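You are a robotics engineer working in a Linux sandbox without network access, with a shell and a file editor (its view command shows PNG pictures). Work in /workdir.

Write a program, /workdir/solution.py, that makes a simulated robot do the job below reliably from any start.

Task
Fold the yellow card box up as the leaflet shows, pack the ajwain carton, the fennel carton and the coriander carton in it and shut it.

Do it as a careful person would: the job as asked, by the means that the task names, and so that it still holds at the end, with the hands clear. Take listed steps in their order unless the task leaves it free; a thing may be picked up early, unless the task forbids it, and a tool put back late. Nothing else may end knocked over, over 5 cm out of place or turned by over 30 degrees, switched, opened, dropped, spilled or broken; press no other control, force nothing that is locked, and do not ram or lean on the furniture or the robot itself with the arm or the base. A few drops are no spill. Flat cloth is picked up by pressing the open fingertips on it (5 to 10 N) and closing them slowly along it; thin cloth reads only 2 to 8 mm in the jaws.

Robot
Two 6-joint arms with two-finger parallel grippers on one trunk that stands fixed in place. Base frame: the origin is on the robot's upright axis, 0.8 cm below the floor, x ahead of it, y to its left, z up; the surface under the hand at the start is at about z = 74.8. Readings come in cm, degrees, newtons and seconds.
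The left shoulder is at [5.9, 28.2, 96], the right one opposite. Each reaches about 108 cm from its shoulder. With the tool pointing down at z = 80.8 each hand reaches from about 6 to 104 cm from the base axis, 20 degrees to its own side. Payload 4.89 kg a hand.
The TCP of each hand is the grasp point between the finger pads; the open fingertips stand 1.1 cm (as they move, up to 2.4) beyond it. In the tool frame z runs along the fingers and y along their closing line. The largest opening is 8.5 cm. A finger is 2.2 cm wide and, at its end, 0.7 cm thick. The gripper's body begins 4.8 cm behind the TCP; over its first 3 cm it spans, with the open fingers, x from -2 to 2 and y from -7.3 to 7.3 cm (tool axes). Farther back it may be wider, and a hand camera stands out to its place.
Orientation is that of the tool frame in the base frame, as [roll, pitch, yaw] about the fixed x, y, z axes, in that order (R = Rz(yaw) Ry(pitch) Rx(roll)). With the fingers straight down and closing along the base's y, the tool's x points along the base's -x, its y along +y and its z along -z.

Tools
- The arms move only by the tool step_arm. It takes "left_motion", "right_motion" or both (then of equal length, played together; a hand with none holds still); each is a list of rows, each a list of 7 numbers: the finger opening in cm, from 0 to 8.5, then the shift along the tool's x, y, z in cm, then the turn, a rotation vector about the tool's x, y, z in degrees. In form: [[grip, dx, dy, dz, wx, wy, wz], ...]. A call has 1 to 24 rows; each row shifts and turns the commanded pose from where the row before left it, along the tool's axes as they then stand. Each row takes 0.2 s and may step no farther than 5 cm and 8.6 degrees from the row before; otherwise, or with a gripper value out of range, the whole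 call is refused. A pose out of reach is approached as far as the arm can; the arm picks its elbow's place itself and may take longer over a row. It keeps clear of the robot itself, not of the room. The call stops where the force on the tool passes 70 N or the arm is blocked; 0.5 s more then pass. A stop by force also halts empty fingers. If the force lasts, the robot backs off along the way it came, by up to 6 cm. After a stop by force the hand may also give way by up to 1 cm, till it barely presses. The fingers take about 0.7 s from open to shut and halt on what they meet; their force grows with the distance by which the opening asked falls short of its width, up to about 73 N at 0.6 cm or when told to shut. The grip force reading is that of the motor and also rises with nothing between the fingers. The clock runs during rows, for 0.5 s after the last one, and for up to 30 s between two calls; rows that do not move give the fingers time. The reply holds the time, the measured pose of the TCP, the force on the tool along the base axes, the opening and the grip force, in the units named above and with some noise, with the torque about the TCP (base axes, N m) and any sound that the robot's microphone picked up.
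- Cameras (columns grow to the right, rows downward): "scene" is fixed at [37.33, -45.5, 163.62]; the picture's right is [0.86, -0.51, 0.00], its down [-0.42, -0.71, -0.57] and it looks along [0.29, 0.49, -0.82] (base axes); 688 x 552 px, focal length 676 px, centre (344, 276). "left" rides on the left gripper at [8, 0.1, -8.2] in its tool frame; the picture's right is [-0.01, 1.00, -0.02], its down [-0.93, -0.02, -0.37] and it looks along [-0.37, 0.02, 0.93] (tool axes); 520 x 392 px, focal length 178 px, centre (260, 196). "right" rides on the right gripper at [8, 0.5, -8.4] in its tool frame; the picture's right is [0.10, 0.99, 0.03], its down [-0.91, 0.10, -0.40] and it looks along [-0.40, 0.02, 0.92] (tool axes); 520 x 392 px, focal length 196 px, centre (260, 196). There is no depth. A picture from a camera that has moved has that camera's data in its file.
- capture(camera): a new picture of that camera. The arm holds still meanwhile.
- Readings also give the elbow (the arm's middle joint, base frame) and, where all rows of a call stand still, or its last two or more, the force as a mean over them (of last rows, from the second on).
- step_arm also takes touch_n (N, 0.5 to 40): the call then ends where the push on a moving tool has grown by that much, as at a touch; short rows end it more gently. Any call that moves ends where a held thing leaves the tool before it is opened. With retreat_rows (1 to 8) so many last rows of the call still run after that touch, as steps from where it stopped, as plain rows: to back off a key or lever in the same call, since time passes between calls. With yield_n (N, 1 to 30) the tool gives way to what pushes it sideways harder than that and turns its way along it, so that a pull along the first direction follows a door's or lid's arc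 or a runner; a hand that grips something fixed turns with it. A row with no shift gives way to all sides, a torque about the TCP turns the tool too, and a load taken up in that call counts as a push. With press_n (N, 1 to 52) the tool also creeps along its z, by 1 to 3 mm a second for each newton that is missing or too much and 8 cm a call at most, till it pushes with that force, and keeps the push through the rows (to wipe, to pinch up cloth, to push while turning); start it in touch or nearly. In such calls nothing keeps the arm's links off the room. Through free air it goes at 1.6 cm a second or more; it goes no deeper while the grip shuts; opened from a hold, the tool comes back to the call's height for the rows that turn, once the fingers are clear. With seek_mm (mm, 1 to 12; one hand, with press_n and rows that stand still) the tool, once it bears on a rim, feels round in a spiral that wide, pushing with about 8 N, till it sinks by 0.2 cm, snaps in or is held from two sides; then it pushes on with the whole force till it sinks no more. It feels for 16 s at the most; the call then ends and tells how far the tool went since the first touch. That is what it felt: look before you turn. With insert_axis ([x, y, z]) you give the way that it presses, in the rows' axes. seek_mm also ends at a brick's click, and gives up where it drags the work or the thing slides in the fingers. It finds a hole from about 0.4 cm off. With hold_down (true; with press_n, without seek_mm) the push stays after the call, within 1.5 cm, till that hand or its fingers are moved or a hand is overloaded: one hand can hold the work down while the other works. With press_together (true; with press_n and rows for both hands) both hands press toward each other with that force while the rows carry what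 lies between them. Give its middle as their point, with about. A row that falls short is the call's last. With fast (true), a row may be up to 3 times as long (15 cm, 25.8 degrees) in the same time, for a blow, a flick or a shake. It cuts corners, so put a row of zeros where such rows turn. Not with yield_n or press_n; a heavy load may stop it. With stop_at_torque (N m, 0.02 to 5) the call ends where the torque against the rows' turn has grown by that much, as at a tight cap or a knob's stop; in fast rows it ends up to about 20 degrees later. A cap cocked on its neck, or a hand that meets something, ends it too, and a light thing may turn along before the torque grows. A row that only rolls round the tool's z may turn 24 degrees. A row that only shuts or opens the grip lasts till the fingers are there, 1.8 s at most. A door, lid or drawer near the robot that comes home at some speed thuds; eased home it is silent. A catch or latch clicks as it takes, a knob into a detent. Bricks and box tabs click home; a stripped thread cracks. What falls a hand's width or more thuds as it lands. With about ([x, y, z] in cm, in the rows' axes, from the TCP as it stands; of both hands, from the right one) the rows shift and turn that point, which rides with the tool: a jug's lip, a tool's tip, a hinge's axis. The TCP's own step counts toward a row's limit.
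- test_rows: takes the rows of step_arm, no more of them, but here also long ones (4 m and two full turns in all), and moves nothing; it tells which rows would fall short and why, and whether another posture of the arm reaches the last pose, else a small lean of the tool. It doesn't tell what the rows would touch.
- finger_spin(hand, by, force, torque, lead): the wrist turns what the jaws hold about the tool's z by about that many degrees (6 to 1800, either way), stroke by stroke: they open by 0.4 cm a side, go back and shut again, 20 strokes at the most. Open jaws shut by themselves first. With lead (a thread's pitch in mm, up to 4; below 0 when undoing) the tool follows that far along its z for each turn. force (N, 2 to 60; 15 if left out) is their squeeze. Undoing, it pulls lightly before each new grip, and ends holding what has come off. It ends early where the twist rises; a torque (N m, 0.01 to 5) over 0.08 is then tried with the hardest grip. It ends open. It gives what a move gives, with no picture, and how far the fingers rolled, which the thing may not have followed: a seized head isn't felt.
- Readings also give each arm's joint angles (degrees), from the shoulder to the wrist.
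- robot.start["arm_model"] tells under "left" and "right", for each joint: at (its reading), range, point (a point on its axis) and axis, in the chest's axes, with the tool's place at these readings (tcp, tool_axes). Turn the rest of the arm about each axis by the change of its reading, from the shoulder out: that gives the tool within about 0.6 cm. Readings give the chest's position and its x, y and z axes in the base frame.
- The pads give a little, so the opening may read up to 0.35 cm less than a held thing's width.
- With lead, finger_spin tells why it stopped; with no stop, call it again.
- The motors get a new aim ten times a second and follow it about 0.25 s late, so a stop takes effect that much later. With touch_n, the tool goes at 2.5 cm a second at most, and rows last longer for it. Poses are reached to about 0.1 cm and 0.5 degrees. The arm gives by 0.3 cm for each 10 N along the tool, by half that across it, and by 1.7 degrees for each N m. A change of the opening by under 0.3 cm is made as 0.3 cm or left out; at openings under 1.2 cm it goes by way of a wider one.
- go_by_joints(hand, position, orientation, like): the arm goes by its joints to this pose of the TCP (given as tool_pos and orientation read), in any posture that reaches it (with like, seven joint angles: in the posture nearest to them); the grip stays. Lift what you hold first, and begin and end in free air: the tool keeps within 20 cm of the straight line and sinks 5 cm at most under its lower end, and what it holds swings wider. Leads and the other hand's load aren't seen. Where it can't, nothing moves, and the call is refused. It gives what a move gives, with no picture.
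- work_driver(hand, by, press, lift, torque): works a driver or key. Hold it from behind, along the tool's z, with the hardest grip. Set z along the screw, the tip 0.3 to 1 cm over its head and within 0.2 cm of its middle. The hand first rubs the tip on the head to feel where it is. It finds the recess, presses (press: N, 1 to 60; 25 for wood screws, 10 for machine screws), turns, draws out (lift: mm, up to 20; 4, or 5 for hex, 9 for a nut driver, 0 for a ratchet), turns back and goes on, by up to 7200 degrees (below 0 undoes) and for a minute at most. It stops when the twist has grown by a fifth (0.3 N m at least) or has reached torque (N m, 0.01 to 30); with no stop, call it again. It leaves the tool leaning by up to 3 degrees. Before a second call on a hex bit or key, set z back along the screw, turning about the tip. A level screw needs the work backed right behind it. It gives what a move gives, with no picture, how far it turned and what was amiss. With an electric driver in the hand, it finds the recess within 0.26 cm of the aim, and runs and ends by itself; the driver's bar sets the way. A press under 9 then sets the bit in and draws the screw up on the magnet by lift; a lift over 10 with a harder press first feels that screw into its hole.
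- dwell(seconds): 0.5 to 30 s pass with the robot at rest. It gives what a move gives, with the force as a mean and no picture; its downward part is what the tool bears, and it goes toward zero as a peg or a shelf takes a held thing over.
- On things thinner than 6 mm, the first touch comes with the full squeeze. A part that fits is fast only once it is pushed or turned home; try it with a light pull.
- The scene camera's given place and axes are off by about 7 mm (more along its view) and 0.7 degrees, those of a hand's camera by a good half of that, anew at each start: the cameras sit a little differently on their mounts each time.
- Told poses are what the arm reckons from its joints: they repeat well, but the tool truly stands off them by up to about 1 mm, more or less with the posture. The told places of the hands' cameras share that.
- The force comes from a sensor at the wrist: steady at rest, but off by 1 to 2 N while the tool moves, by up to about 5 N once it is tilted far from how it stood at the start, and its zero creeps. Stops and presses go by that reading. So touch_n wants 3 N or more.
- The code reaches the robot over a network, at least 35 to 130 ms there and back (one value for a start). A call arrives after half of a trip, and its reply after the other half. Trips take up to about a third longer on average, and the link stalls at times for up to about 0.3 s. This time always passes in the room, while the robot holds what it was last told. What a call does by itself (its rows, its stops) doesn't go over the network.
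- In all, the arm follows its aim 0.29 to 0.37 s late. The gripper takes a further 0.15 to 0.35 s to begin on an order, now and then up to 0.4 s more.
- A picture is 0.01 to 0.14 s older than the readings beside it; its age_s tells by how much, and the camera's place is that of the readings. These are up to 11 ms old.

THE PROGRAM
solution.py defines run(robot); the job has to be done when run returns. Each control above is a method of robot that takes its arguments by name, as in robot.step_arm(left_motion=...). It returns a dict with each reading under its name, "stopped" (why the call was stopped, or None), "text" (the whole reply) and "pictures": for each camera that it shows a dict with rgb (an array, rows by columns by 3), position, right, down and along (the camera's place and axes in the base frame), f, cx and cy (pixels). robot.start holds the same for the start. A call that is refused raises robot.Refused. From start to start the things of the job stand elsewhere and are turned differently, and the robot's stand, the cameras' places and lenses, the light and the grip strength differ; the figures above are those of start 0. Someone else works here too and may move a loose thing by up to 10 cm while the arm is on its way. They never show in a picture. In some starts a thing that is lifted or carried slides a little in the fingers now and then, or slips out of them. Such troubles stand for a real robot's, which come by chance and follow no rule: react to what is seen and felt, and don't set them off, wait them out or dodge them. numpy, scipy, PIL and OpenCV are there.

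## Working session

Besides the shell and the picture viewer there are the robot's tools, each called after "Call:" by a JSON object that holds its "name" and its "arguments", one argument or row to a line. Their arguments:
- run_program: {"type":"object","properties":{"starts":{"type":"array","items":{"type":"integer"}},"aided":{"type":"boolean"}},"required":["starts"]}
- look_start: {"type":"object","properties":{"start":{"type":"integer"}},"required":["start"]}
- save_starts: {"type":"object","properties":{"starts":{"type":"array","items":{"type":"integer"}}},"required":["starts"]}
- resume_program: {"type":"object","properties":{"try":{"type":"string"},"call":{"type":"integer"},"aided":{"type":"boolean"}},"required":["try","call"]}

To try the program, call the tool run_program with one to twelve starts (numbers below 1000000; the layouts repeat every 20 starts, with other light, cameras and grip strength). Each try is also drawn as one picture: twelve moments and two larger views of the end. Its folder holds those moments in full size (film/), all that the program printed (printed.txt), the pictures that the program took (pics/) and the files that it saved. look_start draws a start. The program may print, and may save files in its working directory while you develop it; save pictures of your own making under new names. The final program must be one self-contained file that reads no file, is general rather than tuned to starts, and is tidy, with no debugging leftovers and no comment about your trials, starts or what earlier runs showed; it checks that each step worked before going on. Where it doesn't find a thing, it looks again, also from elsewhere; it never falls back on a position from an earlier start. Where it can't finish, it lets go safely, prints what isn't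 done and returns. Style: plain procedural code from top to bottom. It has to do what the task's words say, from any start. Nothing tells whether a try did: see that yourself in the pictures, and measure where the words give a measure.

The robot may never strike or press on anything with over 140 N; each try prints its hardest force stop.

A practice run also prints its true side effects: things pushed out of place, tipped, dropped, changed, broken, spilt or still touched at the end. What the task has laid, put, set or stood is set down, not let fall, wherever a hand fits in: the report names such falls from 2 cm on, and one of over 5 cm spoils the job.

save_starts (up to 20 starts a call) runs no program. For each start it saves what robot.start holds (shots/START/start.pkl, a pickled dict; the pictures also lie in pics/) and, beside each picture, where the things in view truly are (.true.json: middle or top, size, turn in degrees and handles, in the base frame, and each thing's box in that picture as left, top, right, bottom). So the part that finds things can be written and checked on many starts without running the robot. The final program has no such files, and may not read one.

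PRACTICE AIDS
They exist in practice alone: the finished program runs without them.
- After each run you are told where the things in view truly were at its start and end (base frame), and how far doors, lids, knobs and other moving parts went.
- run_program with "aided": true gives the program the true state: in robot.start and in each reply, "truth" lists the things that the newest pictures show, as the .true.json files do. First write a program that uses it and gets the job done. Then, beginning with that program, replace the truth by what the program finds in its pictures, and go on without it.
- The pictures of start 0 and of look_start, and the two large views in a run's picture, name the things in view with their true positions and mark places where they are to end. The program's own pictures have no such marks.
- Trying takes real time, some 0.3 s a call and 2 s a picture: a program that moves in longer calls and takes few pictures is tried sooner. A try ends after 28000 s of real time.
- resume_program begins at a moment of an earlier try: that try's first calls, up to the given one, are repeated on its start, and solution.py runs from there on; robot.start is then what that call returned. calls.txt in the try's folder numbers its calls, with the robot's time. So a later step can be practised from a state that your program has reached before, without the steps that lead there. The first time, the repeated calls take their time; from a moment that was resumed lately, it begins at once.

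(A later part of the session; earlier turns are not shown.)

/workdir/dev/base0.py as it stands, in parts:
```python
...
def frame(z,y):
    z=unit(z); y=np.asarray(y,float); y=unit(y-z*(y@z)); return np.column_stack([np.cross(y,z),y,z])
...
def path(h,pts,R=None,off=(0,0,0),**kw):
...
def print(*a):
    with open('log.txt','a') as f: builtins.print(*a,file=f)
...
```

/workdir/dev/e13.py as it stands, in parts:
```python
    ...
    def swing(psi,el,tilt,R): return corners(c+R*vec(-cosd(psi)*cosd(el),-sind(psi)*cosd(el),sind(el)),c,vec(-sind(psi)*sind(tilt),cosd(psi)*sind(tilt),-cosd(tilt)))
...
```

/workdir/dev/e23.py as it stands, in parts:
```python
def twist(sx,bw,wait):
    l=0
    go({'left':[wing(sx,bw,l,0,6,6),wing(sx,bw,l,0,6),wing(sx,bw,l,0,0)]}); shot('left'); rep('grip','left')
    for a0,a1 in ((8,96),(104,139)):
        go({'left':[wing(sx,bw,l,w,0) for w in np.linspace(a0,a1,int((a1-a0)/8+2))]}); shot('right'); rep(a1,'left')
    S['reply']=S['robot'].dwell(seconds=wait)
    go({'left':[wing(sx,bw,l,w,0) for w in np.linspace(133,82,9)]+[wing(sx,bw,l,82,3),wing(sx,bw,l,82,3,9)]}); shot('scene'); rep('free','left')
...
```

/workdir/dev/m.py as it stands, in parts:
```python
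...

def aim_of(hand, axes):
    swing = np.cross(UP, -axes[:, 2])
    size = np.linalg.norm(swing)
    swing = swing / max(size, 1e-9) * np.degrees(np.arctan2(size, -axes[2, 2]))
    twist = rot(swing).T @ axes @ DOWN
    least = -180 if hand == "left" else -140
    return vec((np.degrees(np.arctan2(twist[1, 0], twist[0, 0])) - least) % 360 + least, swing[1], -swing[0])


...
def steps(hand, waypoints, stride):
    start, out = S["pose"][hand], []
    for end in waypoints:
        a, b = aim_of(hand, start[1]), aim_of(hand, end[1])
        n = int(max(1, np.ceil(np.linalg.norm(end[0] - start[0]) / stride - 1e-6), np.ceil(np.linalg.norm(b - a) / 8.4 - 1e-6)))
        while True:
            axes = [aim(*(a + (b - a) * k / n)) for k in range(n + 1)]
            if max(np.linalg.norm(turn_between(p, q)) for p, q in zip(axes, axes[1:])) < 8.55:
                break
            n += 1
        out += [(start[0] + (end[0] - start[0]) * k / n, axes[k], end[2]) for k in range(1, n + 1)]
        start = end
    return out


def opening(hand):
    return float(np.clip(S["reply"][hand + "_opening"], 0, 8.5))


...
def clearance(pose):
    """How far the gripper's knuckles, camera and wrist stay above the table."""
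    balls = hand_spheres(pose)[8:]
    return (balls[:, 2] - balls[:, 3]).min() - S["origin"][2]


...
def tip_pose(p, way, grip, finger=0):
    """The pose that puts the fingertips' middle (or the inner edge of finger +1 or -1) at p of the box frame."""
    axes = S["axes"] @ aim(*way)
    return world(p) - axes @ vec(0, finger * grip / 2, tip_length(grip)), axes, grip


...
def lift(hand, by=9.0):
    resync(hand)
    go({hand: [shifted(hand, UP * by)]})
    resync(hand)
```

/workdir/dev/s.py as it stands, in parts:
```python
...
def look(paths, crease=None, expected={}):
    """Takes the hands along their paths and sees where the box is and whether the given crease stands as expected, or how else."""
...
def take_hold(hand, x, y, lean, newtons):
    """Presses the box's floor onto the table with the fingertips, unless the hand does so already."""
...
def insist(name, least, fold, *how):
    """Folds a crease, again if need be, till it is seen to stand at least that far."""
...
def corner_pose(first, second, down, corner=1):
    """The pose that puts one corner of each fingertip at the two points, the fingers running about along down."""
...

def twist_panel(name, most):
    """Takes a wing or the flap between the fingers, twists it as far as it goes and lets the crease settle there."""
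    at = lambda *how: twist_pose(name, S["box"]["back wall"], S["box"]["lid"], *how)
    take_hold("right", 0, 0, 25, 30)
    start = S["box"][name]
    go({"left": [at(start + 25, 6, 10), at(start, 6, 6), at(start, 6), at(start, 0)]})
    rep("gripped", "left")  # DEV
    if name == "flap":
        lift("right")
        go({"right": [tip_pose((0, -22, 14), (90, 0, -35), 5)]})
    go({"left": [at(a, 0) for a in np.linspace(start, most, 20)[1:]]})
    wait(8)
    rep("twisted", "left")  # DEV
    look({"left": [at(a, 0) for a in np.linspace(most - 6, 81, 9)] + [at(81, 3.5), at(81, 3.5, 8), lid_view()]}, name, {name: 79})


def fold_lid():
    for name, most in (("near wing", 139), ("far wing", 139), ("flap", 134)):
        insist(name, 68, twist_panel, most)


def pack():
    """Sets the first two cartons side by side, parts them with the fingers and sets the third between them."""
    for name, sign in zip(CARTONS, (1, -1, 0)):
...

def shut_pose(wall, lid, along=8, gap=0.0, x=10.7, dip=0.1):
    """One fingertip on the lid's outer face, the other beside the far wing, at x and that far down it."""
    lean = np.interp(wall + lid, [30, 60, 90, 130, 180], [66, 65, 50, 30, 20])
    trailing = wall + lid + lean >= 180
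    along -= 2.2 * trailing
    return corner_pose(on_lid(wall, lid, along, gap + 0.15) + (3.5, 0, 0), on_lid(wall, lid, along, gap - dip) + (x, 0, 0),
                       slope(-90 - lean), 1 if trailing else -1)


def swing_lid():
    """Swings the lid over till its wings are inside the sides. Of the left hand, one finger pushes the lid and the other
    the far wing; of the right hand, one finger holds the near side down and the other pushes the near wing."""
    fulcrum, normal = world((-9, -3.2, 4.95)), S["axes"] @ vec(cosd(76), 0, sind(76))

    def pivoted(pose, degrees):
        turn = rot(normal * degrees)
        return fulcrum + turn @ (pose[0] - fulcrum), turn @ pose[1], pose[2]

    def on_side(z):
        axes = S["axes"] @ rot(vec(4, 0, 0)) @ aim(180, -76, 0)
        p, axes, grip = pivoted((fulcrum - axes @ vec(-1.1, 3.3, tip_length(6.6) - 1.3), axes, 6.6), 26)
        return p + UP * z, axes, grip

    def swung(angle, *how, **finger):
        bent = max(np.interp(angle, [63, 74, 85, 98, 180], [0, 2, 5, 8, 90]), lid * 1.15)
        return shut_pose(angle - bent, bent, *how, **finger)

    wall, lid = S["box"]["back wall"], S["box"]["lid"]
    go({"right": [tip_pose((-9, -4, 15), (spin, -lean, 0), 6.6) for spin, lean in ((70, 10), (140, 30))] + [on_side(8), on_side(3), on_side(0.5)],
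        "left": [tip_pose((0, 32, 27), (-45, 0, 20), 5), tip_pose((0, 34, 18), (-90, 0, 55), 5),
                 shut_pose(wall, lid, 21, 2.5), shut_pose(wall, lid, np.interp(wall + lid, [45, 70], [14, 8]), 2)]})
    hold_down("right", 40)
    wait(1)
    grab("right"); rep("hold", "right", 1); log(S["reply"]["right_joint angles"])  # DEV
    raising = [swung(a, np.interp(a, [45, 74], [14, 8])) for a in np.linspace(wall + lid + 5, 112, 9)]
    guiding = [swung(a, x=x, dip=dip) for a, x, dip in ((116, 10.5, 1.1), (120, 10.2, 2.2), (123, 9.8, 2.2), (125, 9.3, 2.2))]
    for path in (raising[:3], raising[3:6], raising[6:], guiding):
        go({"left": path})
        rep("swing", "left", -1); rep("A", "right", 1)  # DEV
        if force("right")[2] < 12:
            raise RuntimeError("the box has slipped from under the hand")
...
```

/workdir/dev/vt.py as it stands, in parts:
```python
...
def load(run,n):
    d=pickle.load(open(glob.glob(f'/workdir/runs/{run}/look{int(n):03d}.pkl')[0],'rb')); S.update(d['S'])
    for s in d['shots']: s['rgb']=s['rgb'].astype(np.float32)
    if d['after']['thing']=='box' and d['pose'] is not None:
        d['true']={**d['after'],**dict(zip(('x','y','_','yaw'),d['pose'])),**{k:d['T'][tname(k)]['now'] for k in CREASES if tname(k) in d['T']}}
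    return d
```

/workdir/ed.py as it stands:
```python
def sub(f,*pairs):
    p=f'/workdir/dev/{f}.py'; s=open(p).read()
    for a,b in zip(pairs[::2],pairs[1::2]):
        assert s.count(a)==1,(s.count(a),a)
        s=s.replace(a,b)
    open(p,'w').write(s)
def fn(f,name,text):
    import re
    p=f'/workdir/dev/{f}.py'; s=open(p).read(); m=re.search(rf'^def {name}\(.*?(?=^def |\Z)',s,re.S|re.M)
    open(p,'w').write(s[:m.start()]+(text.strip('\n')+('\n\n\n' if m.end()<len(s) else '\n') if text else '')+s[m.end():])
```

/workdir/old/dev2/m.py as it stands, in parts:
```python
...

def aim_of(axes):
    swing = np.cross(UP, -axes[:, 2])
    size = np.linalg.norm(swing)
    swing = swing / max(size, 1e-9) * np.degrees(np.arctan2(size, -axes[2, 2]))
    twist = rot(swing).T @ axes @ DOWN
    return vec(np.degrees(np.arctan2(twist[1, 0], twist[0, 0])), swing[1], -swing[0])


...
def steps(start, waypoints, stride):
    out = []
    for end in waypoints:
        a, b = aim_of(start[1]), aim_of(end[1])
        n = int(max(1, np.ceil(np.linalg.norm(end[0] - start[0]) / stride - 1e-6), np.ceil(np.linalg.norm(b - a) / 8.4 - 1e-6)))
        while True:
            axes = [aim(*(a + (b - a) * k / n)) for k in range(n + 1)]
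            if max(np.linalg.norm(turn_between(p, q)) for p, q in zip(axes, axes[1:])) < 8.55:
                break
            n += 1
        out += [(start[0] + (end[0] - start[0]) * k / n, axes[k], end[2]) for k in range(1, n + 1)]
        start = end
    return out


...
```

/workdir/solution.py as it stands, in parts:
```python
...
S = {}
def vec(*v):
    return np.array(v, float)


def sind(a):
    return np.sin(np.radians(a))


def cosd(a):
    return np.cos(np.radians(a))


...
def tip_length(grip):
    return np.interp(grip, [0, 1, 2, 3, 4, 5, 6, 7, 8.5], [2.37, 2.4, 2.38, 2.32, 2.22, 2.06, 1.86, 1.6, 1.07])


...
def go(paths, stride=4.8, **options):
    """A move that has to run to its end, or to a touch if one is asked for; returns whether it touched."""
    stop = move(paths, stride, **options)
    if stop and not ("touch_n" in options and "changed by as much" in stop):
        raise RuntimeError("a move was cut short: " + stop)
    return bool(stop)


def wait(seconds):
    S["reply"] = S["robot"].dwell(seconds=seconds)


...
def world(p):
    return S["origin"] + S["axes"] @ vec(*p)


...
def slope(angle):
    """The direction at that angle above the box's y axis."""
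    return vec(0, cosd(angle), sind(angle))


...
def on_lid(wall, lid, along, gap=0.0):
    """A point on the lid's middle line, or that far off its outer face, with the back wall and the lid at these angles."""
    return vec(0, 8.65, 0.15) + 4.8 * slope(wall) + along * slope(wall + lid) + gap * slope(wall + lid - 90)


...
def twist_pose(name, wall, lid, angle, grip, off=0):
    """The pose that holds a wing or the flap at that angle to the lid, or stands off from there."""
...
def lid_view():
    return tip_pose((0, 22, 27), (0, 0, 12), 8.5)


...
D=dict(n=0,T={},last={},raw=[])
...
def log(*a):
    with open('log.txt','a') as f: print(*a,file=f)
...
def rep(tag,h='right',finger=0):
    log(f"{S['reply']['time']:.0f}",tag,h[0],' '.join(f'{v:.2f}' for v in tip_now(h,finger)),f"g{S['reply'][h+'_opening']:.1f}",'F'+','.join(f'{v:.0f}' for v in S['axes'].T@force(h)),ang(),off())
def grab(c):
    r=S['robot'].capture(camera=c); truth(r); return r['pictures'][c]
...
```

```bash
cd /workdir && for s in 0 3 6; do echo "--- $s"; sed -n '/== 7/,/== 8/p;/== 9/,$p' runs/039_start$s/log.txt | cut -c1-170; done; cat dev/kin.py dev/q.py
```

```text
--- 0
== 7 fold the wings and the flap t=267.6
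274 gripped l -10.65 21.58 9.90 g0.3 F4,-0,-1 bw=36 nbe=87 | 0.1 0.0 0.1
287 twisted l -7.25 20.88 10.93 g0.4 F-4,1,-1 l=0 f=-12 nW=133 | 0.1 0.0 0.1
  scan near wing 80:94 79:95
293 look22 box a0.71 at 67.3,13.1,6 err -0.0 0.1 0.0 -0.1 nW80/133
299 gripped l 10.67 21.80 9.66 g0.3 F1,-2,-1  | 0.1 -0.1 0.1
312 twisted l 7.27 21.14 10.62 g0.4 F9,1,-1 fW=134 | 0.1 -0.1 0.0
  scan far wing 78:94 79:95
319 look23 box a0.72 at 67.3,13.0,6 err -0.0 -0.0 0.0 -0.1 fW78/134
324 gripped l -0.12 27.06 12.84 g0.3 F2,-0,-1 f=1 | 0.1 0.0 0.1
340 twisted l 0.00 24.25 12.16 g0.3 F-2,-2,-1 bw=33 f=134 fW=79 nW=79 | -0.0 -0.6 -0.2
  scan flap 81:142 81:141
347 look24 box a0.83 at 67.2,12.5,5 err -0.0 -0.2 0.0 -0.2 f81/80
== 8 pack the cartons t=346.8
== 9 shut the lid t=430.5
435 look31 box a0.64 at 67.2,12.5,5 err -0.1 -0.2 0.0 -0.1
441 hold r -9.16 2.98 4.85 g0.0 F-3,-1,20 bw=35 f=79 | 0.1 0.2 0.1
444 22 l 3.53 6.57 11.27 g7.2 F3,3,-1 bw=90 l=24 fbe=90 nbe=90 | 0.1 0.2 0.1
448 58 l 3.62 2.94 8.35 g5.8 F4,3,-0 l=60 fW=95 nW=96 | 0.2 0.1 -0.8
454 73 l 3.51 2.21 6.93 g7.3 F0,4,4 l=75 f=109 fW=88 | 0.3 0.1 -1.2
455 77 l 3.51 2.08 6.57 g7.3 F1,3,5 l=78 f=105 | 0.3 0.1 -1.2
456 81 l 3.53 2.03 6.32 g7.3 F-0,3,8 l=81 | 0.3 0.1 -1.2
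458 89 l 3.48 1.79 5.18 g7.2 F1,1,4 l=92 f=88 | 0.2 -0.1 -1.3
  scan lid 88:79 93:92
462 look32 box a0.72 at 67.5,12.5,4 err 0.0 0.0 0.0 0.1 l93/92
== done t=462.4
fw=89 wt=90 iw=89 bw=90 l=92 fs=90 ns=92 nW=88
--- 3
== 7 fold the wings and the flap t=377.2
383 gripped l -10.72 21.84 9.52 g0.3 F-3,-0,1 bw=35 nbe=86 | 0.1 -0.1 0.0
396 twisted l -7.31 21.15 10.51 g0.4 F-4,0,-1 l=-1 f=-12 nW=134 | 0.3 -0.0 0.7
  scan near wing 79:94 80:95
403 look33 box a0.71 at 73.8,7.3,13 err -0.0 0.1 -0.0 -0.2 nW80/134
409 gripped l 10.56 22.11 9.13 g0.3 F-2,-0,1  | 0.0 -0.1 0.2
422 twisted l 7.23 21.63 10.05 g0.4 F4,1,-1 l=-5 fW=133 | -0.1 -0.1 0.4
  scan far wing 78:97 75:93
429 look34 box a0.71 at 73.7,7.2,13 err -0.1 0.1 -0.0 -0.0 fW78/133
434 gripped l -0.22 27.32 12.37 g0.3 F-3,1,1 f=1 | 0.0 -0.2 0.0
STOP stopped in row 2 (right hand): the held thing left the tool; the comma
452 twisted l -0.17 24.47 11.84 g0.3 F-1,-0,-0 bw=32 l=1 f=134 fW=79 nW=80 | 0.2 -0.6 0.3
  scan flap 80:116 80:120
459 look35 box a0.73 at 73.8,6.7,13 err -0.0 -0.1 -0.0 0.1 f80/79
== 8 pack the cartons t=459.0
== 9 shut the lid t=543.4
548 look42 box a0.64 at 74.1,6.9,13 err -0.1 -0.0 -0.0 -0.2
553 hold r -9.16 3.01 4.83 g0.0 F-5,-3,18 f=79 | 0.1 -0.0 0.1
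556 22 l 3.54 6.49 11.27 g7.2 F-2,1,0 bw=59 fbe=87 | -0.6 -9.6 -8.3
560 58 l 3.55 2.73 8.30 g5.8 F-2,1,0 bw=49 f=83 | -3.6 -15.7 -14.9
566 73 l 3.49 2.01 6.71 g7.2 F-1,1,1 bw=36 f=79 fbe=85 | 2.2 -28.6 -20.3
566 77 l 3.55 1.87 6.26 g7.2 F-1,0,1  | 2.3 -28.6 -20.4
567 81 l 3.52 1.77 5.87 g7.2 F-1,0,1  | 2.3 -28.6 -20.4
570 89 l 3.51 1.62 5.07 g7.2 F-1,0,0  | 2.3 -28.6 -20.4
  scan lid 78:-56 1:-49
574 look43 box a0.17 at 82.7,5.4,6 err -0.1 25.8 -0.0 12.7 l82/-0
FAIL RuntimeError('the box does not look as it should') ['shut_lid:1237', 'look:878']
574 end l 2.97 20.14 17.52 g8.5 F0,-0,0  | 2.4 -28.2 -20.2
574 end r 0.04 -13.69 13.99 g8.5 F-0,0,1  | 2.4 -28.2 -20.2
--- 6
== 7 fold the wings and the flap t=313.9
320 gripped l -10.53 21.59 10.33 g0.3 F0,-0,2 bw=37 fbe=86 | 0.1 -0.0 0.1
333 twisted l -7.20 20.79 11.29 g0.3 F-8,-0,1 l=1 f=-12 nW=133 | 0.3 -0.0 0.5
  scan near wing 79:98 79:98
340 look27 box a0.74 at 65.5,7.2,7 err -0.0 0.0 -0.1 -0.0 nW80/133
345 gripped l 10.70 21.72 10.08 g0.3 F-2,-1,1  | 0.0 -0.0 -0.0
358 twisted l 7.34 21.02 11.01 g0.3 F5,1,1 fW=134 | -0.0 -0.0 -0.3
  scan far wing 79:96 77:98
365 look28 box a0.75 at 65.4,7.2,7 err -0.1 0.0 -0.1 -0.1 fW79/134
370 gripped l -0.12 26.64 13.81 g0.3 F-1,-0,2 f=0 | 0.1 -0.0 0.1
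387 twisted l 0.09 23.82 13.03 g0.3 F-1,1,-3 f=134 fW=80 nW=79 | -0.0 -0.2 -0.2
  scan flap 81:143 81:144
393 look29 box a0.78 at 65.4,6.8,6 err 0.1 -0.2 -0.1 -0.0 f81/79
== 8 pack the cartons t=393.4
== 9 shut the lid t=481.0
485 look36 box a0.68 at 65.2,7.0,6 err -0.1 0.1 -0.1 0.1
491 hold r -9.15 2.74 4.88 g0.0 F-1,-1,21 f=79 | 0.3 -0.1 -0.0
493 22 l 3.59 6.32 11.46 g7.2 F0,2,1 bw=90 l=23 fbe=90 ns=92 nbe=90 | 0.3 -0.1 -0.8
498 58 l 3.75 2.93 9.83 g6.0 F7,4,29 l=41 fW=107 | 0.5 -1.8 -3.9
504 73 l 3.46 1.93 6.90 g7.2 F-0,-0,1 bw=64 l=22 fW=80 | -1.2 -9.8 -13.0
504 77 l 3.51 1.82 6.48 g7.2 F-0,-0,1  | -1.2 -9.9 -13.7
505 81 l 3.48 1.75 6.01 g7.2 F-0,0,2  | -1.3 -10.0 -13.7
508 89 l 3.48 1.62 5.20 g7.2 F-0,0,1  | -1.3 -10.3 -14.7
  scan lid 83:-51 55:-32
512 look37 box a0.38 at 63.3,-3.7,-9 err -1.5 0.3 -0.1 0.1 l52/18
  CHEAT lid 17.7
== done t=512.2
fw=89 wt=92 iw=88 bw=44 l=18 f=79 fs=90 fbe=87 ns=92 nbe=88 nW=79
import numpy as np,pickle
from scipy.spatial.transform import Rotation as Rot
D0=pickle.load(open('/workdir/shots/0/start.pkl','rb'))
AM=D0['arm_model']; CH=np.array([0,0,96.])
def fk(h,q):
    m=AM[h]; R=np.eye(3); t=np.zeros(3); P=[];A=[]
    for i in range(7):
        p=np.array(m['point'][i]); a=np.array(m['axis'][i])
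        P.append(R@p+t+CH); A.append(R@a)
        Ri=Rot.from_rotvec(a*np.radians(q[i]-m['at'][i])).as_matrix()
        t=t+R@(p-Ri@p); R=R@Ri
    return R@m['tcp']+t+CH, R@np.array(m['tool_axes']).T,np.array(P),np.array(A)
def ik(h,p,R,q=None,n=60):
    q=np.array(AM[h]['at'] if q is None else q,float); rg=np.array(AM[h]['range'])
    for _ in range(n):
        x,Rx,P,A=fk(h,q)
        e=np.r_[p-x,20*Rot.from_matrix(R@Rx.T).as_rotvec()]
        if np.linalg.norm(e)<0.02: break
        J=np.vstack([np.cross(A,x-P).T,20*A.T])
        dq=np.degrees(J.T@np.linalg.solve(J@J.T+0.5*np.eye(6),e))
        q=np.clip(q+dq/max(1,abs(dq).max()/15),rg[:,0],rg[:,1])
    return q,np.linalg.norm(e)
def ext(g): return np.interp(g,[0,2,4,6,8.5],[2.37,2.39,2.21,1.88,1.07])
def hand_spheres(g):
    e=ext(g); s=[]
    for k in(1,-1):
        s+=[[0,k*(g/2+.3),e-.8,.9],[0,k*(g/2+.6),e-2.7,1.2],[0,k*(g/2+1.8),e-4.8,1.6],[0,k*(g/4+3.8),e/2-6,1.4],[0,k*5.8,-7-g/5,1.4],[0,k*(1+g/4),-5,2]]
    s+=[[0,0,-9.5,4.2],[0,0,-13,4],[0,0,-17,4],[0,0,-21,4.2],[0,0,-26,4.6],[8.3,0,-9.3,2.8],[-5,0,-9,1.8]]
    return np.array(s)
def spheres(h,q,g):
    x,R,P,A=fk(h,q); s=hand_spheres(g); s[:,:3]=s[:,:3]@R.T+x
    out=[s]
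    w3=x-24.2*R[:,2]; lat=(P[5]-P[4]); lat/=np.linalg.norm(lat); f=(w3-P[5])/10
    for a,b,r in ((w3,P[5]-2*f,4.5),(P[5],P[4]-2*lat,4.5),(P[4],P[3],4.5),(P[3],P[3]+13*lat,6.5),(P[3]+13*lat,P[1],6)):
        n=int(np.linalg.norm(b-a)/3)+2
        out.append(np.c_[np.linspace(a,b,n),np.full(n,r)])
    return np.vstack(out)
def gap(a,b):
    d=np.linalg.norm(a[:,None,:3]-b[None,:,:3],axis=2)-a[:,None,3]-b[None,:,3]
    i=np.unravel_index(d.argmin(),d.shape); return d.min(),i
if __name__=='__main__':
    D=np.diag([-1.,1,-1])
    for lean in (0,15,30,45):
        R=Rot.from_euler('x',lean,degrees=True).as_matrix()@Rot.from_euler('z',90,degrees=True).as_matrix()@D
        row=[]
        for x in (50,60,70,80,90):
            q=None
            for y in range(-10,80,2):
                q,e=ik('right',np.array([x,y,77.]),R,q)
                if e>0.1 or q[3]<15: break
            row.append((x,y-2))
        print(lean,row)
import sys; sys.path.insert(0,'/workdir/dev')
exec(open('/workdir/dev/m.py').read())
import kin
np.set_printoptions(suppress=True,linewidth=200,precision=1)
def frame(x=68,y=11,yaw=-12,z=74.8): S['origin']=vec(x,y,z); S['axes']=rot(UP*yaw)
def sol(h,pose):
    q=None
    a=aim_of(pose[1])
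    for k in np.linspace(.2,1,5): q,e=kin.ik(h,pose[0],aim(*(a*k)),q)
    return q,e
def chk(tag,l=None,r=None):
    out=[tag]; sp={}
    for h,p in (('left',l),('right',r)):
        if p is None: continue
        q,e=sol(h,p); s=kin.spheres(h,q,p[2]); sp[h]=s
        out+=[h[0],np.delete(q,2).round(),f"e{e:.1f} low{(s[12:,2]-s[12:,3]).min()-S['origin'][2]:.1f} xmax{(s[:,0]+s[:,3]).max():.0f}"]
    if len(sp)==2: out.append(f"gap {kin.gap(sp['left'],sp['right'])[0]:.1f}")
    print(*out)
frame()
```

```bash
cd /workdir && python3 -c "
import json,glob
f=sorted(glob.glob('shots/0/**/*.true.json',recursive=True))
print(f)
d=json.load(open(f[-1]))
t=d['things'] if isinstance(d,dict) else d
for x in t:
    if 'wing' in x['name'] or 'flap' in x['name'] or x['name'].endswith('lid') or 'back wall' in x['name']: print(x)
"; ls runs/044_start3 runs/044_start3/pics runs/044_start3/film
```

```text
['shots/0/pics/000_left.true.json', 'shots/0/pics/000_right.true.json', 'shots/0/pics/000_scene.true.json']
{'name': 'yellow card box lid', 'centre': [72.5, 32.0, 74.9], 'moves': 'turns', 'axis': [0.98, -0.21, 0.0], 'pivot': [70.8, 24.0, 74.9], 'now': 0.0, 'shut_open': [90.0, 0.0], 'box': [231, 133, 351, 219]}
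{'name': 'yellow card box back wall', 'centre': [70.3, 21.7, 74.9], 'moves': 'turns', 'axis': [0.98, -0.21, 0.0], 'pivot': [69.8, 19.3, 74.9], 'now': -0.0, 'shut_open': [90.0, 0.0], 'box': [251, 194, 362, 241]}
{'name': 'yellow card box left lid wing', 'centre': [62.2, 34.5, 74.9], 'handles': [[61.1, 35.9, 74.9]], 'moves': 'turns', 'axis': [0.21, 0.98, 0.0], 'pivot': [64.0, 33.9, 74.9], 'now': 0.0, 'shut_open': [90.0, 0.0], 'box': [212, 157, 253, 218]}
{'name': 'yellow card box lid flap', 'centre': [74.6, 41.9, 74.9], 'handles': [[74.9, 43.1, 74.9]], 'moves': 'turns', 'axis': [0.98, -0.21, 0.0], 'pivot': [74.2, 40.0, 74.9], 'now': 0.0, 'shut_open': [90.0, 0.0], 'box': [234, 121, 319, 154]}
{'name': 'yellow card box right lid wing', 'centre': [82.9, 30.1, 74.9], 'handles': [[84.4, 30.9, 74.9]], 'moves': 'turns', 'axis': [-0.21, -0.98, 0.0], 'pivot': [81.0, 30.2, 74.9], 'now': 0.0, 'shut_open': [90.0, 0.0], 'box': [323, 135, 362, 193]}
runs/044_start3:
calls.txt
film
film.png
log.txt
pics
printed.txt
solution.py
state7.pkl
state8.pkl

runs/044_start3/film:
00_0s.png
01_25s.png
02_41s.png
03_68s.png
04_90s.png
05_117s.png
06_143s.png
07_181s.png
08_234s.png
09_294s.png
10_349s.png
11_405s.png

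runs/044_start3/pics:
264_right.json
264_right.png
266_right.json
266_right.png
268_right.json
268_right.png
270_right.json
270_right.png
274_left.json
274_left.png
275_scene.json
275_scene.png
```

View /workdir/runs/044_start3/pics/270_right.png

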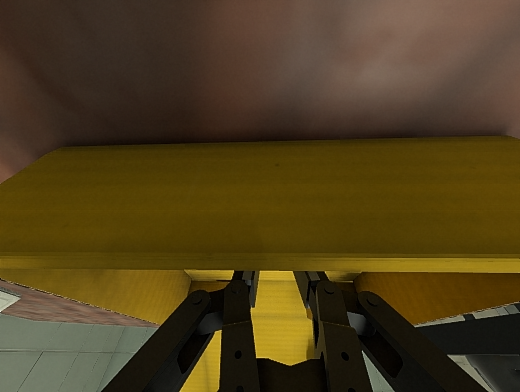

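```bash
cd /workdir && ./mk 8 044_start3 8 && cat >> solution.py <<'E'
def pack():
    name="near wing"; sign=-1
    wall,lid=37,-3
    def at(a,off=0,r=3.0):
        along=slope(wall+lid); n=slope(wall+lid+90)
        p,axes,_=twist_pose(name,wall,lid,0,0)
        g=max(r*sind(a)+0.15-0.15*cosd(a),0.7) if a>90 else r+.15
        tip=on_lid(wall,lid,12.3)+vec(sign*(8.7+r*cosd(a)+0.15*sind(a)+1.0),0,0)+n*(g/2-0.15)
        return world(tip)-axes[:,2]*(tip_length(g)+off),axes,g
    go({"left":[at(60,10),at(60,5),at(60)]})
    for a in (90,105,120,130,138,144,150,156,162):
        go({"left":[at(a)]}); grab('left'); rep(a,'left'); log(S['reply']['left_ft_torque'],S['reply']['left_finger_force'],D['T']['left lid wing']['now'])
        if S['reply']['left_finger_force']>15: break
    grab('scene')
    wait(2)
    go({"left":[at(a) for a in (140,120,100,80,60)]+[at(60,8),lid_view()]}); grab('left'); rep('end','left')
E
```

```text
['233 404.8 s step_arm']
```

Call:
{"name": "resume_program", "arguments": {
  "try": "044_start3",
  "call": 233,
  "aided": true
}}

```text
start 3: the program ran to its end; ended at 427 s after 24 calls; force stops 0; side effects: seed box is still touched; picture: runs/045_start3/film.png
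truly, at the start (base frame, cm): yellow card box middle [75.7, 17.5, 74.8], turned 4.0 degrees; ajwain carton middle [57.1, -14.6, 75.8], turned 77.0 degrees; yellow card box inside top [75.7, 17.6, 75.0], turned 4.0 degrees; fennel carton middle [68.4, -11.8, 75.8], turned -6.0 degrees; coriander carton middle [90.4, -15.9, 75.8], turned -146.0 degrees; yellow card box left back ear middle [63.5, 27.8, 74.8], turned to 0.0 degrees (shut 90.0, open 0.0); yellow card box left side middle [64.2, 16.8, 74.8], turned to 0.0 degrees (shut 90.0, open 0.0); yellow card box left front ear middle [64.9, 5.5, 74.8], turned to -0.0 degrees (shut 90.0, open 0.0); yellow card box left lid wing middle [63.8, 38.7, 74.8], turned to 0.0 degrees (shut 90.0, open 0.0); yellow card box inner wall middle [76.8, 1.0, 74.8], turned to 0.0 degrees (shut 90.0, open 0.0); yellow card box back wall middle [75.0, 28.5, 74.8], turned to -0.0 degrees (shut 90.0, open 0.0); yellow card box wall top middle [76.6, 3.7, 74.8], turned to -0.0 degrees (shut 90.0, open 0.0); yellow card box front wall middle [76.4, 6.4, 74.8], turned to -0.0 degrees (shut 90.0, open 0.0); yellow card box lid middle [74.4, 39.1, 74.8], turned to 0.0 degrees (shut 90.0, open 0.0)
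truly, at the end (base frame, cm): yellow card box middle [74.0, 7.1, 74.8], turned 11.0 degrees; ajwain carton middle [72.0, -34.0, 75.8], turned -7.0 degrees; yellow card box inside top [74.0, 7.3, 75.0], turned 11.0 degrees; fennel carton middle [59.0, -34.1, 75.8], turned -7.0 degrees; coriander carton middle [90.4, -15.9, 75.8], turned -146.0 degrees; yellow card box inner wall middle [75.5, -0.7, 77.2], turned to 87.4 degrees (shut 90.0, open 0.0); yellow card box wall top middle [75.6, -1.1, 79.6], turned to 91.7 degrees (shut 90.0, open 0.0); yellow card box front wall middle [75.6, -1.4, 77.2], turned to 89.4 degrees (shut 90.0, open 0.0); yellow card box left side middle [65.0, 5.4, 77.2], turned to 90.4 degrees (shut 90.0, open 0.0); yellow card box right side middle [83.0, 8.8, 77.2], turned to 89.7 degrees (shut 90.0, open 0.0); yellow card box left back ear middle [66.1, 14.3, 77.2], turned to 86.1 degrees (shut 90.0, open 0.0); yellow card box back wall middle [72.1, 17.5, 76.2], turned to 36.1 degrees (shut 90.0, open 0.0); yellow card box right back ear middle [78.8, 16.7, 77.2], turned to 85.2 degrees (shut 90.0, open 0.0); yellow card box lid flap middle [68.9, 34.3, 87.8], turned to -7.8 degrees (shut 90.0, open 0.0); yellow card box left lid wing middle [62.0, 23.6, 84.0], turned to 87.6 degrees (shut 90.0, open 0.0); yellow card box lid middle [70.5, 26.0, 82.3], turned to -1.4 degrees (shut 90.0, open 0.0)
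truly, parts that move: yellow card box left back ear turns from 90 (shut) to 0 (open) degrees: 0 at the start, 0 to 86.3 on the way, 86.1 at the end; yellow card box left side turns from 90 (shut) to 0 (open) degrees: 0 at the start, 0 to 90.4 on the way, 90.4 at the end; yellow card box left front ear turns from 90 (shut) to 0 (open) degrees: -0 at the start, -0 to -0 on the way, -0 at the end; yellow card box left lid wing turns from 90 (shut) to 0 (open) degrees: 0 at the start, -0.2 to 147.9 on the way, 87.6 at the end; yellow card box inner wall turns from 90 (shut) to 0 (open) degrees: 0 at the start, 0 to 87.4 on the way, 87.4 at the end; yellow card box back wall turns from 90 (shut) to 0 (open) degrees: -0 at the start, -0 to 37.6 on the way, 36.1 at the end; yellow card box wall top turns from 90 (shut) to 0 (open) degrees: -0 at the start, -0 to 91.7 on the way, 91.7 at the end; yellow card box front wall turns from 90 (shut) to 0 (open) degrees: -0 at the start, -0 to 89.4 on the way, 89.4 at the end
```

```bash
cd /workdir && ./lg
```

```text
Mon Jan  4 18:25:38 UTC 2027
/workdir/runs/045_start3
== 8 pack the cartons t=404.8
409 90 l -9.83 21.81 11.18 g3.1 F-4,0,1 fw=89 wt=92 iw=87 bw=37 l=-3 f=-8 fs=90 fbe=85 ns=90 nbe=86 nW=89 | 0.3 -0.1 0.5
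[0.11, -0.17, 0.3] 0.0 88.9
410 105 l -9.08 21.84 11.10 g3.1 F-5,1,1 nW=102 | 0.3 -0.1 0.5
[0.08, -0.22, 0.31] 0.4 102.0
411 120 l -8.36 21.96 11.02 g2.9 F-6,1,1 nW=114 | 0.3 -0.1 0.4
[0.1, -0.23, 0.33] 0.8 114.1
413 130 l -7.90 22.02 10.91 g2.4 F-7,1,2 nW=124 | 0.4 -0.1 -0.2
[0.1, -0.2, 0.3] 1.2 123.5
414 138 l -7.59 22.11 10.80 g2.2 F-6,0,1 nW=129 | 0.4 -0.1 -0.3
[0.08, -0.19, 0.27] 0.7 128.7
416 144 l -7.35 22.21 10.72 g2.0 F-7,1,2 nW=132 | 0.4 -0.1 -0.8
[0.16, -0.18, 0.29] 3.8 132.3
418 150 l -7.21 22.29 10.65 g1.9 F-7,3,2 nW=136 | 0.5 -0.1 -1.0
[0.17, -0.23, 0.28] 3.4 136.1
419 156 l -7.03 22.37 10.55 g1.6 F-7,3,3 nW=142 | 0.5 -0.2 -1.3
[0.22, -0.16, 0.25] 4.6 142.0
421 162 l -6.99 22.48 10.39 g1.3 F-7,3,2 nW=148 | 0.5 -0.1 -1.6
[0.13, -0.22, 0.21] 6.1 147.9
427 end l -0.08 22.07 27.05 g8.5 F-1,0,-0 nW=88 | 0.5 -0.1 -1.6
== done t=427.2
fw=89 wt=92 iw=87 bw=36 f=-8 fs=90 fbe=85 ns=90 nbe=86 nW=88
```

```bash
cd /workdir
cat > /tmp/e.py <<'E'
import sys; sys.path.insert(0,'/workdir')
from ed import *
fn('s','twist_panel','''
def twist_panel(name, most, seconds):
    """Takes a wing or the flap between the fingers, twists it as far as the hand can and lets the crease settle there."""
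    at = lambda *how: twist_pose(name, S["box"]["back wall"], S["box"]["lid"], *how)
    take_hold("right", 0, 0, 25, 45)
    start = S["box"][name]
    go({"left": [at(start + 25, 6, 10), at(start, 6, 6), at(start, 6), at(start, 0)]})
    rep("gripped", "left")  # DEV
    if name == "flap":
        lift("right")
        go({"right": [tip_pose((0, -22, 14), (90, 0, -35), 5)]})
    go({"left": [at(a, 0) for a in np.linspace(start, most, 20)[1:]]})
    wait(seconds)
    rep("twisted", "left")  # DEV
    look({"left": [at(a, 0) for a in np.linspace(most - 6, 81, 9)] + [at(81, 3.5), at(81, 3.5, 8), lid_view()]}, name, {name: 77})


def pinch_pose(sign, wall, lid, inward, above, below, off=0):
    """One pad below the lid, the corner of the other above it and that far inward from a wing's crease."""
    back, normal = slope(wall + lid) * cosd(32) + (sign * sind(32), 0, 0), slope(wall + lid + 90)
    tip = on_lid(wall, lid, 12.2) + (sign * (9.65 - inward), 0, 0) + normal * (above - below) / 2
    grip = above + below
    return world(tip + back * (tip_length(grip) + off)), S["axes"] @ np.column_stack([np.cross(normal, back), -normal, -back]), grip


def pinch_wing(name, sign):
    """Tips a raised wing over and pinches it toward the lid, so that it springs back to square."""
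    at = lambda *how: pinch_pose(sign, S["box"]["back wall"], S["box"]["lid"], *how)
    take_hold("right", 0, 0, 25, 45)
    way = [(-3.2, 2.9, 1.2, 8), (-3.2, 2.9, 1.2), (-0.15, 3.1, 1.2), (0.8, 3.0, 0.9), (1.5, 2.7, 0.15), (2, 2.2, 0.15), (2.3, 1.7, 0.15)]
    go({"left": [at(*how) for how in way] + [at(2.5, 1.25, 0.15)]})
    wait(4)
    grab("left"); rep("pinched", "left"); log(S["reply"]["left_finger_force"])  # DEV
    look({"left": [at(*how) for how in way[::-1]] + [lid_view()]}, name, {name: 89})
''')
fn('s','fold_lid','''
def fold_lid():
    for name, sign in (("near wing", -1), ("far wing", 1)):
        insist(name, 62, twist_panel, 132, 0.5)
        insist(name, 86, pinch_wing, sign)
    insist("flap", 68, twist_panel, 134, 8)
''')
fn('s','shut_pose','''
def shut_pose(wall, lid, along=8, gap=0.0):
    """Both fingertips on the lid's outer face, or that far off it."""
    lean = np.interp(wall + lid, [30, 60, 90, 130, 180], [66, 65, 50, 30, 20])
    trailing = wall + lid + lean >= 180
    p = on_lid(wall, lid, along - 2.2 * trailing, gap + 0.15)
    return corner_pose(p - (2, 0, 0), p + (2, 0, 0), slope(-90 - lean), 1 if trailing else -1)
''')
fn('s','swing_lid','''
def swing_lid():
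    """Holds the box by its near side and swings the lid over till its wings are inside."""

    def swung(angle, along=8):
        bent = max(np.interp(angle, [63, 74, 85, 98, 180], [0, 2, 5, 8, 90]), lid * 1.15)
        return shut_pose(angle - bent, bent, along)

    wall, lid = S["box"]["back wall"], S["box"]["lid"]
    side = lambda grip, off=0: tip_pose(vec(-9.15, -3.8, 3.8) + off * slope(125), (90, 0, -50), grip)
    go({"right": [side(3, 7), side(3), side(0)],
        "left": [tip_pose((0, 32, 27), (-45, 0, 20), 4), tip_pose((0, 34, 18), (-90, 0, 55), 4),
                 shut_pose(wall, lid, 21, 2.5), shut_pose(wall, lid, np.interp(wall + lid, [45, 70], [14, 8]), 2)]})
    grab("right"); rep("hold", "right")  # DEV
    if not 0.1 < opening("right") < 0.7:
        raise RuntimeError("the side is not between the fingers")
    go({"left": [swung(a, np.interp(a, [45, 74], [14, 8])) for a in np.linspace(wall + lid + 5, 120, 10)]})
    grab("scene"); rep("swing", "left", -1); rep("A")  # DEV
    if go({"left": [swung(a) for a in (126, 132, 138, 144, 148)]}, touch_n=14):
        raise RuntimeError("a wing does not go in")
    rep("58", "left", -1); rep("B")  # DEV
    go({"right": [side(2), side(2, 3), tip_pose((-9.15, -12, 7.5), (90, 0, -50), 2)]})
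    rep("free", "left", -1)  # DEV
''')
sub('m','''def aim_of(hand, axes):''','def aim_of(axes):','''    least = -180 if hand == "left" else -140
    return vec((np.degrees(np.arctan2(twist[1, 0], twist[0, 0])) - least) % 360 + least, swing[1], -swing[0])''','''    return vec(np.degrees(np.arctan2(twist[1, 0], twist[0, 0])), swing[1], -swing[0])''','aim_of(hand, start[1]), aim_of(hand, end[1])','aim_of(start[1]), aim_of(end[1])')
E
python3 /tmp/e.py; cat > /tmp/q.py <<'E'
import sys,pickle; sys.path.insert(0,'/workdir/dev')
exec(open('/workdir/dev/q.py').read())
for f in 'v p s'.split(): exec(open(f'/workdir/dev/{f}.py').read())
for x,y,yaw in ((73.8,7,13),(65.4,7,6),(67,13,5)):
    frame(x,y,yaw)
    for sign in (-1,1):
        for how in ((-3.2,2.9,1.2,8),(2.5,1.25,.15)):
            p=pinch_pose(sign,37,0,*how); chk(f'pinch {sign} {aim_of(p[1])}',p,tip_pose((0,0,.3),(90,0,-25),3))
        print(aim_of(twist_pose('far wing' if sign>0 else 'near wing',37,0,0,0)[1]))
    r=tip_pose(vec(-9.15,-3.8,3.8),(90,0,-50),0)
    chk(f'shut {clearance(r):.1f}',shut_pose(90,58),r)
E
python3 /tmp/q.py; ./mk 9 039_start3 7
```

```text
pinch -1 [ 29.3 -46.1  37.3] l [-33.  12. 159. 198.  35.  11.] e0.0 low15.2 xmax52 r [ 19.  57.  65. 124.  65. -84.] e0.0 low4.5 xmax82 gap 29.4
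pinch -1 [ 29.3 -46.1  37.3] l [-19.  33. 140. 215.  43.  29.] e0.0 low11.3 xmax62 r [ 19.  57.  65. 124.  65. -84.] e0.0 low4.5 xmax82 gap 20.7
[ 27.2 -42.1  39.7]
pinch 1 [-3.3 25.1 53.7] l [-19.  90.   2.  16.  51. -39.] e16.9 low1.6 xmax95 r [ 19.  57.  65. 124.  65. -84.] e0.0 low4.5 xmax82 gap 25.7
pinch 1 [-3.3 25.1 53.7] l [-16.  56.  54.  62.  49. -38.] e0.0 low12.7 xmax91 r [ 19.  57.  65. 124.  65. -84.] e0.0 low4.5 xmax82 gap 20.7
[-1.2 20.4 54.2]
shut 2.1 l [  6.  37.  91. 137.  65. -69.] e0.0 low12.7 xmax79 r [  9.  46.  91. 132.  40. -97.] e0.0 low2.1 xmax75 gap 9.6
pinch -1 [ 22.3 -41.2  42.6] l [-48. -16. 161. 138.  31. -30.] e0.0 low15.2 xmax46 r [ 21.  48.  85. 140.  66. -73.] e0.0 low4.5 xmax73 gap 29.4
pinch -1 [ 22.3 -41.2  42.6] l [-27.  27. 148. 201.  35.   9.] e0.0 low11.3 xmax56 r [ 21.  48.  85. 140.  66. -73.] e0.0 low4.5 xmax73 gap 20.7
[ 20.2 -37.   44.6]
pinch 1 [-10.3  31.5  50.3] l [-18.  71.  16.  36.  56. -45.] e0.0 low15.2 xmax97 r [ 21.  48.  85. 140.  66. -73.] e0.0 low4.5 xmax73 gap 29.4
pinch 1 [-10.3  31.5  50.3] l [-15.  51.  62.  62.  54. -43.] e0.0 low12.7 xmax88 r [ 21.  48.  85. 140.  66. -73.] e0.0 low4.5 xmax73 gap 20.7
[-8.2 26.9 51.3]
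shut 2.1 l [  7.  30. 103. 139.  64. -76.] e0.0 low12.7 xmax72 r [ 11.  40. 111. 156.  40. -82.] e0.0 low2.1 xmax65 gap 9.6
pinch -1 [ 21.3 -40.5  43.3] l [-54.  -9. 153. 126.  32. -43.] e0.0 low15.2 xmax48 r [ 25.  53.  75. 137.  67. -68.] e0.0 low4.5 xmax75 gap 29.4
pinch -1 [ 21.3 -40.5  43.3] l [-35.  23. 144. 181.  32.  -6.] e0.0 low11.3 xmax58 r [ 25.  53.  75. 137.  67. -68.] e0.0 low4.5 xmax75 gap 20.7
[ 19.2 -36.2  45.2]
pinch 1 [-11.3  32.3  49.7] l [-26. 112.   2. -66.  47. -49.] e45.4 low-16.6 xmax86 r [ 25.  53.  75. 137.  67. -68.] e0.0 low4.5 xmax75 gap 28.8
pinch 1 [-11.3  32.3  49.7] l [-19.  56.  52.  56.  58. -46.] e0.0 low12.7 xmax90 r [ 25.  53.  75. 137.  67. -68.] e0.0 low4.5 xmax75 gap 20.7
[-9.2 27.8 50.8]
shut 2.1 l [  1.  29. 103. 135.  64. -83.] e0.0 low12.7 xmax74 r [ 17.  44. 103. 161.  41. -72.] e0.0 low2.1 xmax66 gap 9.6
['221 377.2 s dwell']
```

```bash
cd /workdir && python3 - <<'E'
from ed import *
sub('s','''normal * (above - below) / 2
''','''normal * (off + (above - below) / 2)
''','back * (tip_length(grip) + off))','back * tip_length(grip))','(-3.2, 2.9, 1.2, 8)','(-3.2, 2.9, 1.2, 7)')
E
python3 /tmp/q.py | grep pinch | cut -c1-100; ./mk 9 039_start3 7
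```

```text
pinch -1 [ 29.3 -46.1  37.3] l [-11.  20. 144. 211.  49.  37.] e0.0 low15.2 xmax58 r [ 19.  57.  65.
pinch -1 [ 29.3 -46.1  37.3] l [-19.  33. 140. 215.  43.  29.] e0.0 low11.3 xmax62 r [ 19.  57.  65.
pinch 1 [-3.3 25.1 53.7] l [-12.  67.  23.  44.  47. -34.] e0.0 low15.2 xmax97 r [ 19.  57.  65. 124
pinch 1 [-3.3 25.1 53.7] l [-16.  56.  54.  62.  49. -38.] e0.0 low12.7 xmax91 r [ 19.  57.  65. 124
pinch -1 [ 22.3 -41.2  42.6] l [-21.   9. 155. 198.  38.  18.] e0.0 low15.2 xmax51 r [ 21.  48.  85.
pinch -1 [ 22.3 -41.2  42.6] l [-27.  27. 148. 201.  35.   9.] e0.0 low11.3 xmax56 r [ 21.  48.  85.
pinch 1 [-10.3  31.5  50.3] l [-11.  58.  40.  49.  51. -40.] e0.0 low15.2 xmax94 r [ 21.  48.  85. 
pinch 1 [-10.3  31.5  50.3] l [-15.  51.  62.  62.  54. -43.] e0.0 low12.7 xmax88 r [ 21.  48.  85. 
pinch -1 [ 21.3 -40.5  43.3] l [-31.   4. 152. 175.  33.   0.] e0.0 low15.2 xmax53 r [ 25.  53.  75.
pinch -1 [ 21.3 -40.5  43.3] l [-35.  23. 144. 181.  32.  -6.] e0.0 low11.3 xmax58 r [ 25.  53.  75.
pinch 1 [-11.3  32.3  49.7] l [-14.  65.  25.  39.  54. -43.] e0.0 low15.2 xmax96 r [ 25.  53.  75. 
pinch 1 [-11.3  32.3  49.7] l [-19.  56.  52.  56.  58. -46.] e0.0 low12.7 xmax90 r [ 25.  53.  75. 
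['221 377.2 s dwell']
```

Call:
{"name": "resume_program", "arguments": {
  "try": "039_start3",
  "call": 221,
  "aided": true
}}

```text
start 3: the program ran to its end; ended at 441 s after 28 calls; force stops 0; side effects: seed box is still touched; picture: runs/046_start3/film.png
truly, at the start (base frame, cm): yellow card box middle [75.7, 17.5, 74.8], turned 4.0 degrees; ajwain carton middle [57.1, -14.6, 75.8], turned 77.0 degrees; yellow card box inside top [75.7, 17.6, 75.0], turned 4.0 degrees; fennel carton middle [68.4, -11.8, 75.8], turned -6.0 degrees; coriander carton middle [90.4, -15.9, 75.8], turned -146.0 degrees; yellow card box left back ear middle [63.5, 27.8, 74.8], turned to 0.0 degrees (shut 90.0, open 0.0); yellow card box left side middle [64.2, 16.8, 74.8], turned to 0.0 degrees (shut 90.0, open 0.0); yellow card box left front ear middle [64.9, 5.5, 74.8], turned to -0.0 degrees (shut 90.0, open 0.0); yellow card box left lid wing middle [63.8, 38.7, 74.8], turned to 0.0 degrees (shut 90.0, open 0.0); yellow card box inner wall middle [76.8, 1.0, 74.8], turned to 0.0 degrees (shut 90.0, open 0.0); yellow card box back wall middle [75.0, 28.5, 74.8], turned to -0.0 degrees (shut 90.0, open 0.0); yellow card box wall top middle [76.6, 3.7, 74.8], turned to -0.0 degrees (shut 90.0, open 0.0); yellow card box front wall middle [76.4, 6.4, 74.8], turned to -0.0 degrees (shut 90.0, open 0.0); yellow card box lid middle [74.4, 39.1, 74.8], turned to 0.0 degrees (shut 90.0, open 0.0)
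truly, at the end (base frame, cm): yellow card box middle [74.2, 7.1, 74.8], turned 5.0 degrees; ajwain carton middle [72.0, -34.0, 75.8], turned -7.0 degrees; yellow card box inside top [74.2, 7.3, 75.0], turned 5.0 degrees; fennel carton middle [59.0, -34.1, 75.8], turned -7.0 degrees; coriander carton middle [90.4, -15.9, 75.8], turned -146.0 degrees; yellow card box inner wall middle [74.9, -0.8, 77.2], turned to 87.4 degrees (shut 90.0, open 0.0); yellow card box wall top middle [74.9, -1.2, 79.6], turned to 91.7 degrees (shut 90.0, open 0.0); yellow card box front wall middle [74.9, -1.6, 77.2], turned to 89.4 degrees (shut 90.0, open 0.0); yellow card box left side middle [65.1, 6.3, 77.2], turned to 90.4 degrees (shut 90.0, open 0.0); yellow card box right side middle [83.3, 7.9, 77.2], turned to 89.7 degrees (shut 90.0, open 0.0); yellow card box left back ear middle [67.1, 15.0, 77.2], turned to 86.3 degrees (shut 90.0, open 0.0); yellow card box back wall middle [73.3, 17.6, 76.3], turned to 37.5 degrees (shut 90.0, open 0.0); yellow card box right back ear middle [79.9, 16.2, 77.2], turned to 85.4 degrees (shut 90.0, open 0.0); yellow card box lid flap middle [71.9, 34.1, 88.6], turned to -1.3 degrees (shut 90.0, open 0.0); yellow card box left lid wing middle [63.8, 24.5, 84.3], turned to 82.1 degrees (shut 90.0, open 0.0); yellow card box lid middle [72.6, 26.1, 82.6], turned to -0.8 degrees (shut 90.0, open 0.0)
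truly, parts that move: yellow card box left back ear turns from 90 (shut) to 0 (open) degrees: 0 at the start, 0 to 86.3 on the way, 86.3 at the end; yellow card box left side turns from 90 (shut) to 0 (open) degrees: 0 at the start, 0 to 90.4 on the way, 90.4 at the end; yellow card box left front ear turns from 90 (shut) to 0 (open) degrees: -0 at the start, -0 to 89.6 on the way, 89.6 at the end; yellow card box left lid wing turns from 90 (shut) to 0 (open) degrees: 0 at the start, -0.3 to 134.2 on the way, 82.1 at the end; yellow card box inner wall turns from 90 (shut) to 0 (open) degrees: 0 at the start, 0 to 87.4 on the way, 87.4 at the end; yellow card box back wall turns from 90 (shut) to 0 (open) degrees: -0 at the start, -0 to 38 on the way, 37.5 at the end; yellow card box wall top turns from 90 (shut) to 0 (open) degrees: -0 at the start, -0 to 91.7 on the way, 91.7 at the end; yellow card box front wall turns from 90 (shut) to 0 (open) degrees: -0 at the start, -0 to 89.4 on the way, 89.4 at the end
```

```bash
cd /workdir && ./lg
```

```text
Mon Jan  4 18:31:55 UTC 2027
/workdir/runs/046_start3
== 7 fold the wings and the flap t=377.2
382 gripped l -10.64 22.01 9.93 g0.3 F-1,0,1 fw=89 wt=92 iw=87 bw=36 fs=90 fbe=85 ns=90 nbe=86 | 0.1 -0.1 0.0
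388 twisted l -7.35 21.18 11.19 g0.3 F-4,1,2 f=-8 nW=131 | 0.2 -0.0 0.6
  scan near wing 70:101 71:103
395 look1 box a0.75 at 73.7,7.2,13 err -0.1 0.1 -0.0 -0.0 nW70/70
405 pinched l -7.31 21.78 11.39 g4.0 F-6,2,5 bw=31 l=6 f=-1 nW=72 | 0.4 -0.2 -3.1
42.2
  scan near wing 71:95 70:100
410 look2 box a0.75 at 73.8,7.3,11 err -0.1 0.2 -0.0 -0.1 nW70/70
STOP stopped in row 15 (left hand): the held thing left the tool; the comma
420 pinched l -7.23 22.36 10.47 g1.3 F-5,2,2 bw=36 l=-1 nW=134 | 0.3 -0.3 -2.7
6.8
  scan near wing 79:91 79:89
425 look3 box a0.70 at 74.0,7.1,8 err -0.1 0.1 -0.0 -0.3 nW78/79
435 pinched l -7.20 21.99 10.81 g1.5 F-5,1,1  | 0.3 -0.1 -2.7
4.4
  scan near wing 83:81 81:84
440 look4 box a0.75 at 74.1,7.2,5 err -0.1 0.1 -0.0 -0.3 nW82/82
FAIL RuntimeError('the near wing does not stay folded') ['fold_lid:1241', 'insist:975']
440 end l -1.36 21.84 27.03 g8.5 F-0,0,-0 nW=82 | 0.0 -0.1 0.3
440 end r -0.58 -0.03 0.60 g3.1 F3,-3,31  | 0.0 -0.1 0.3
```

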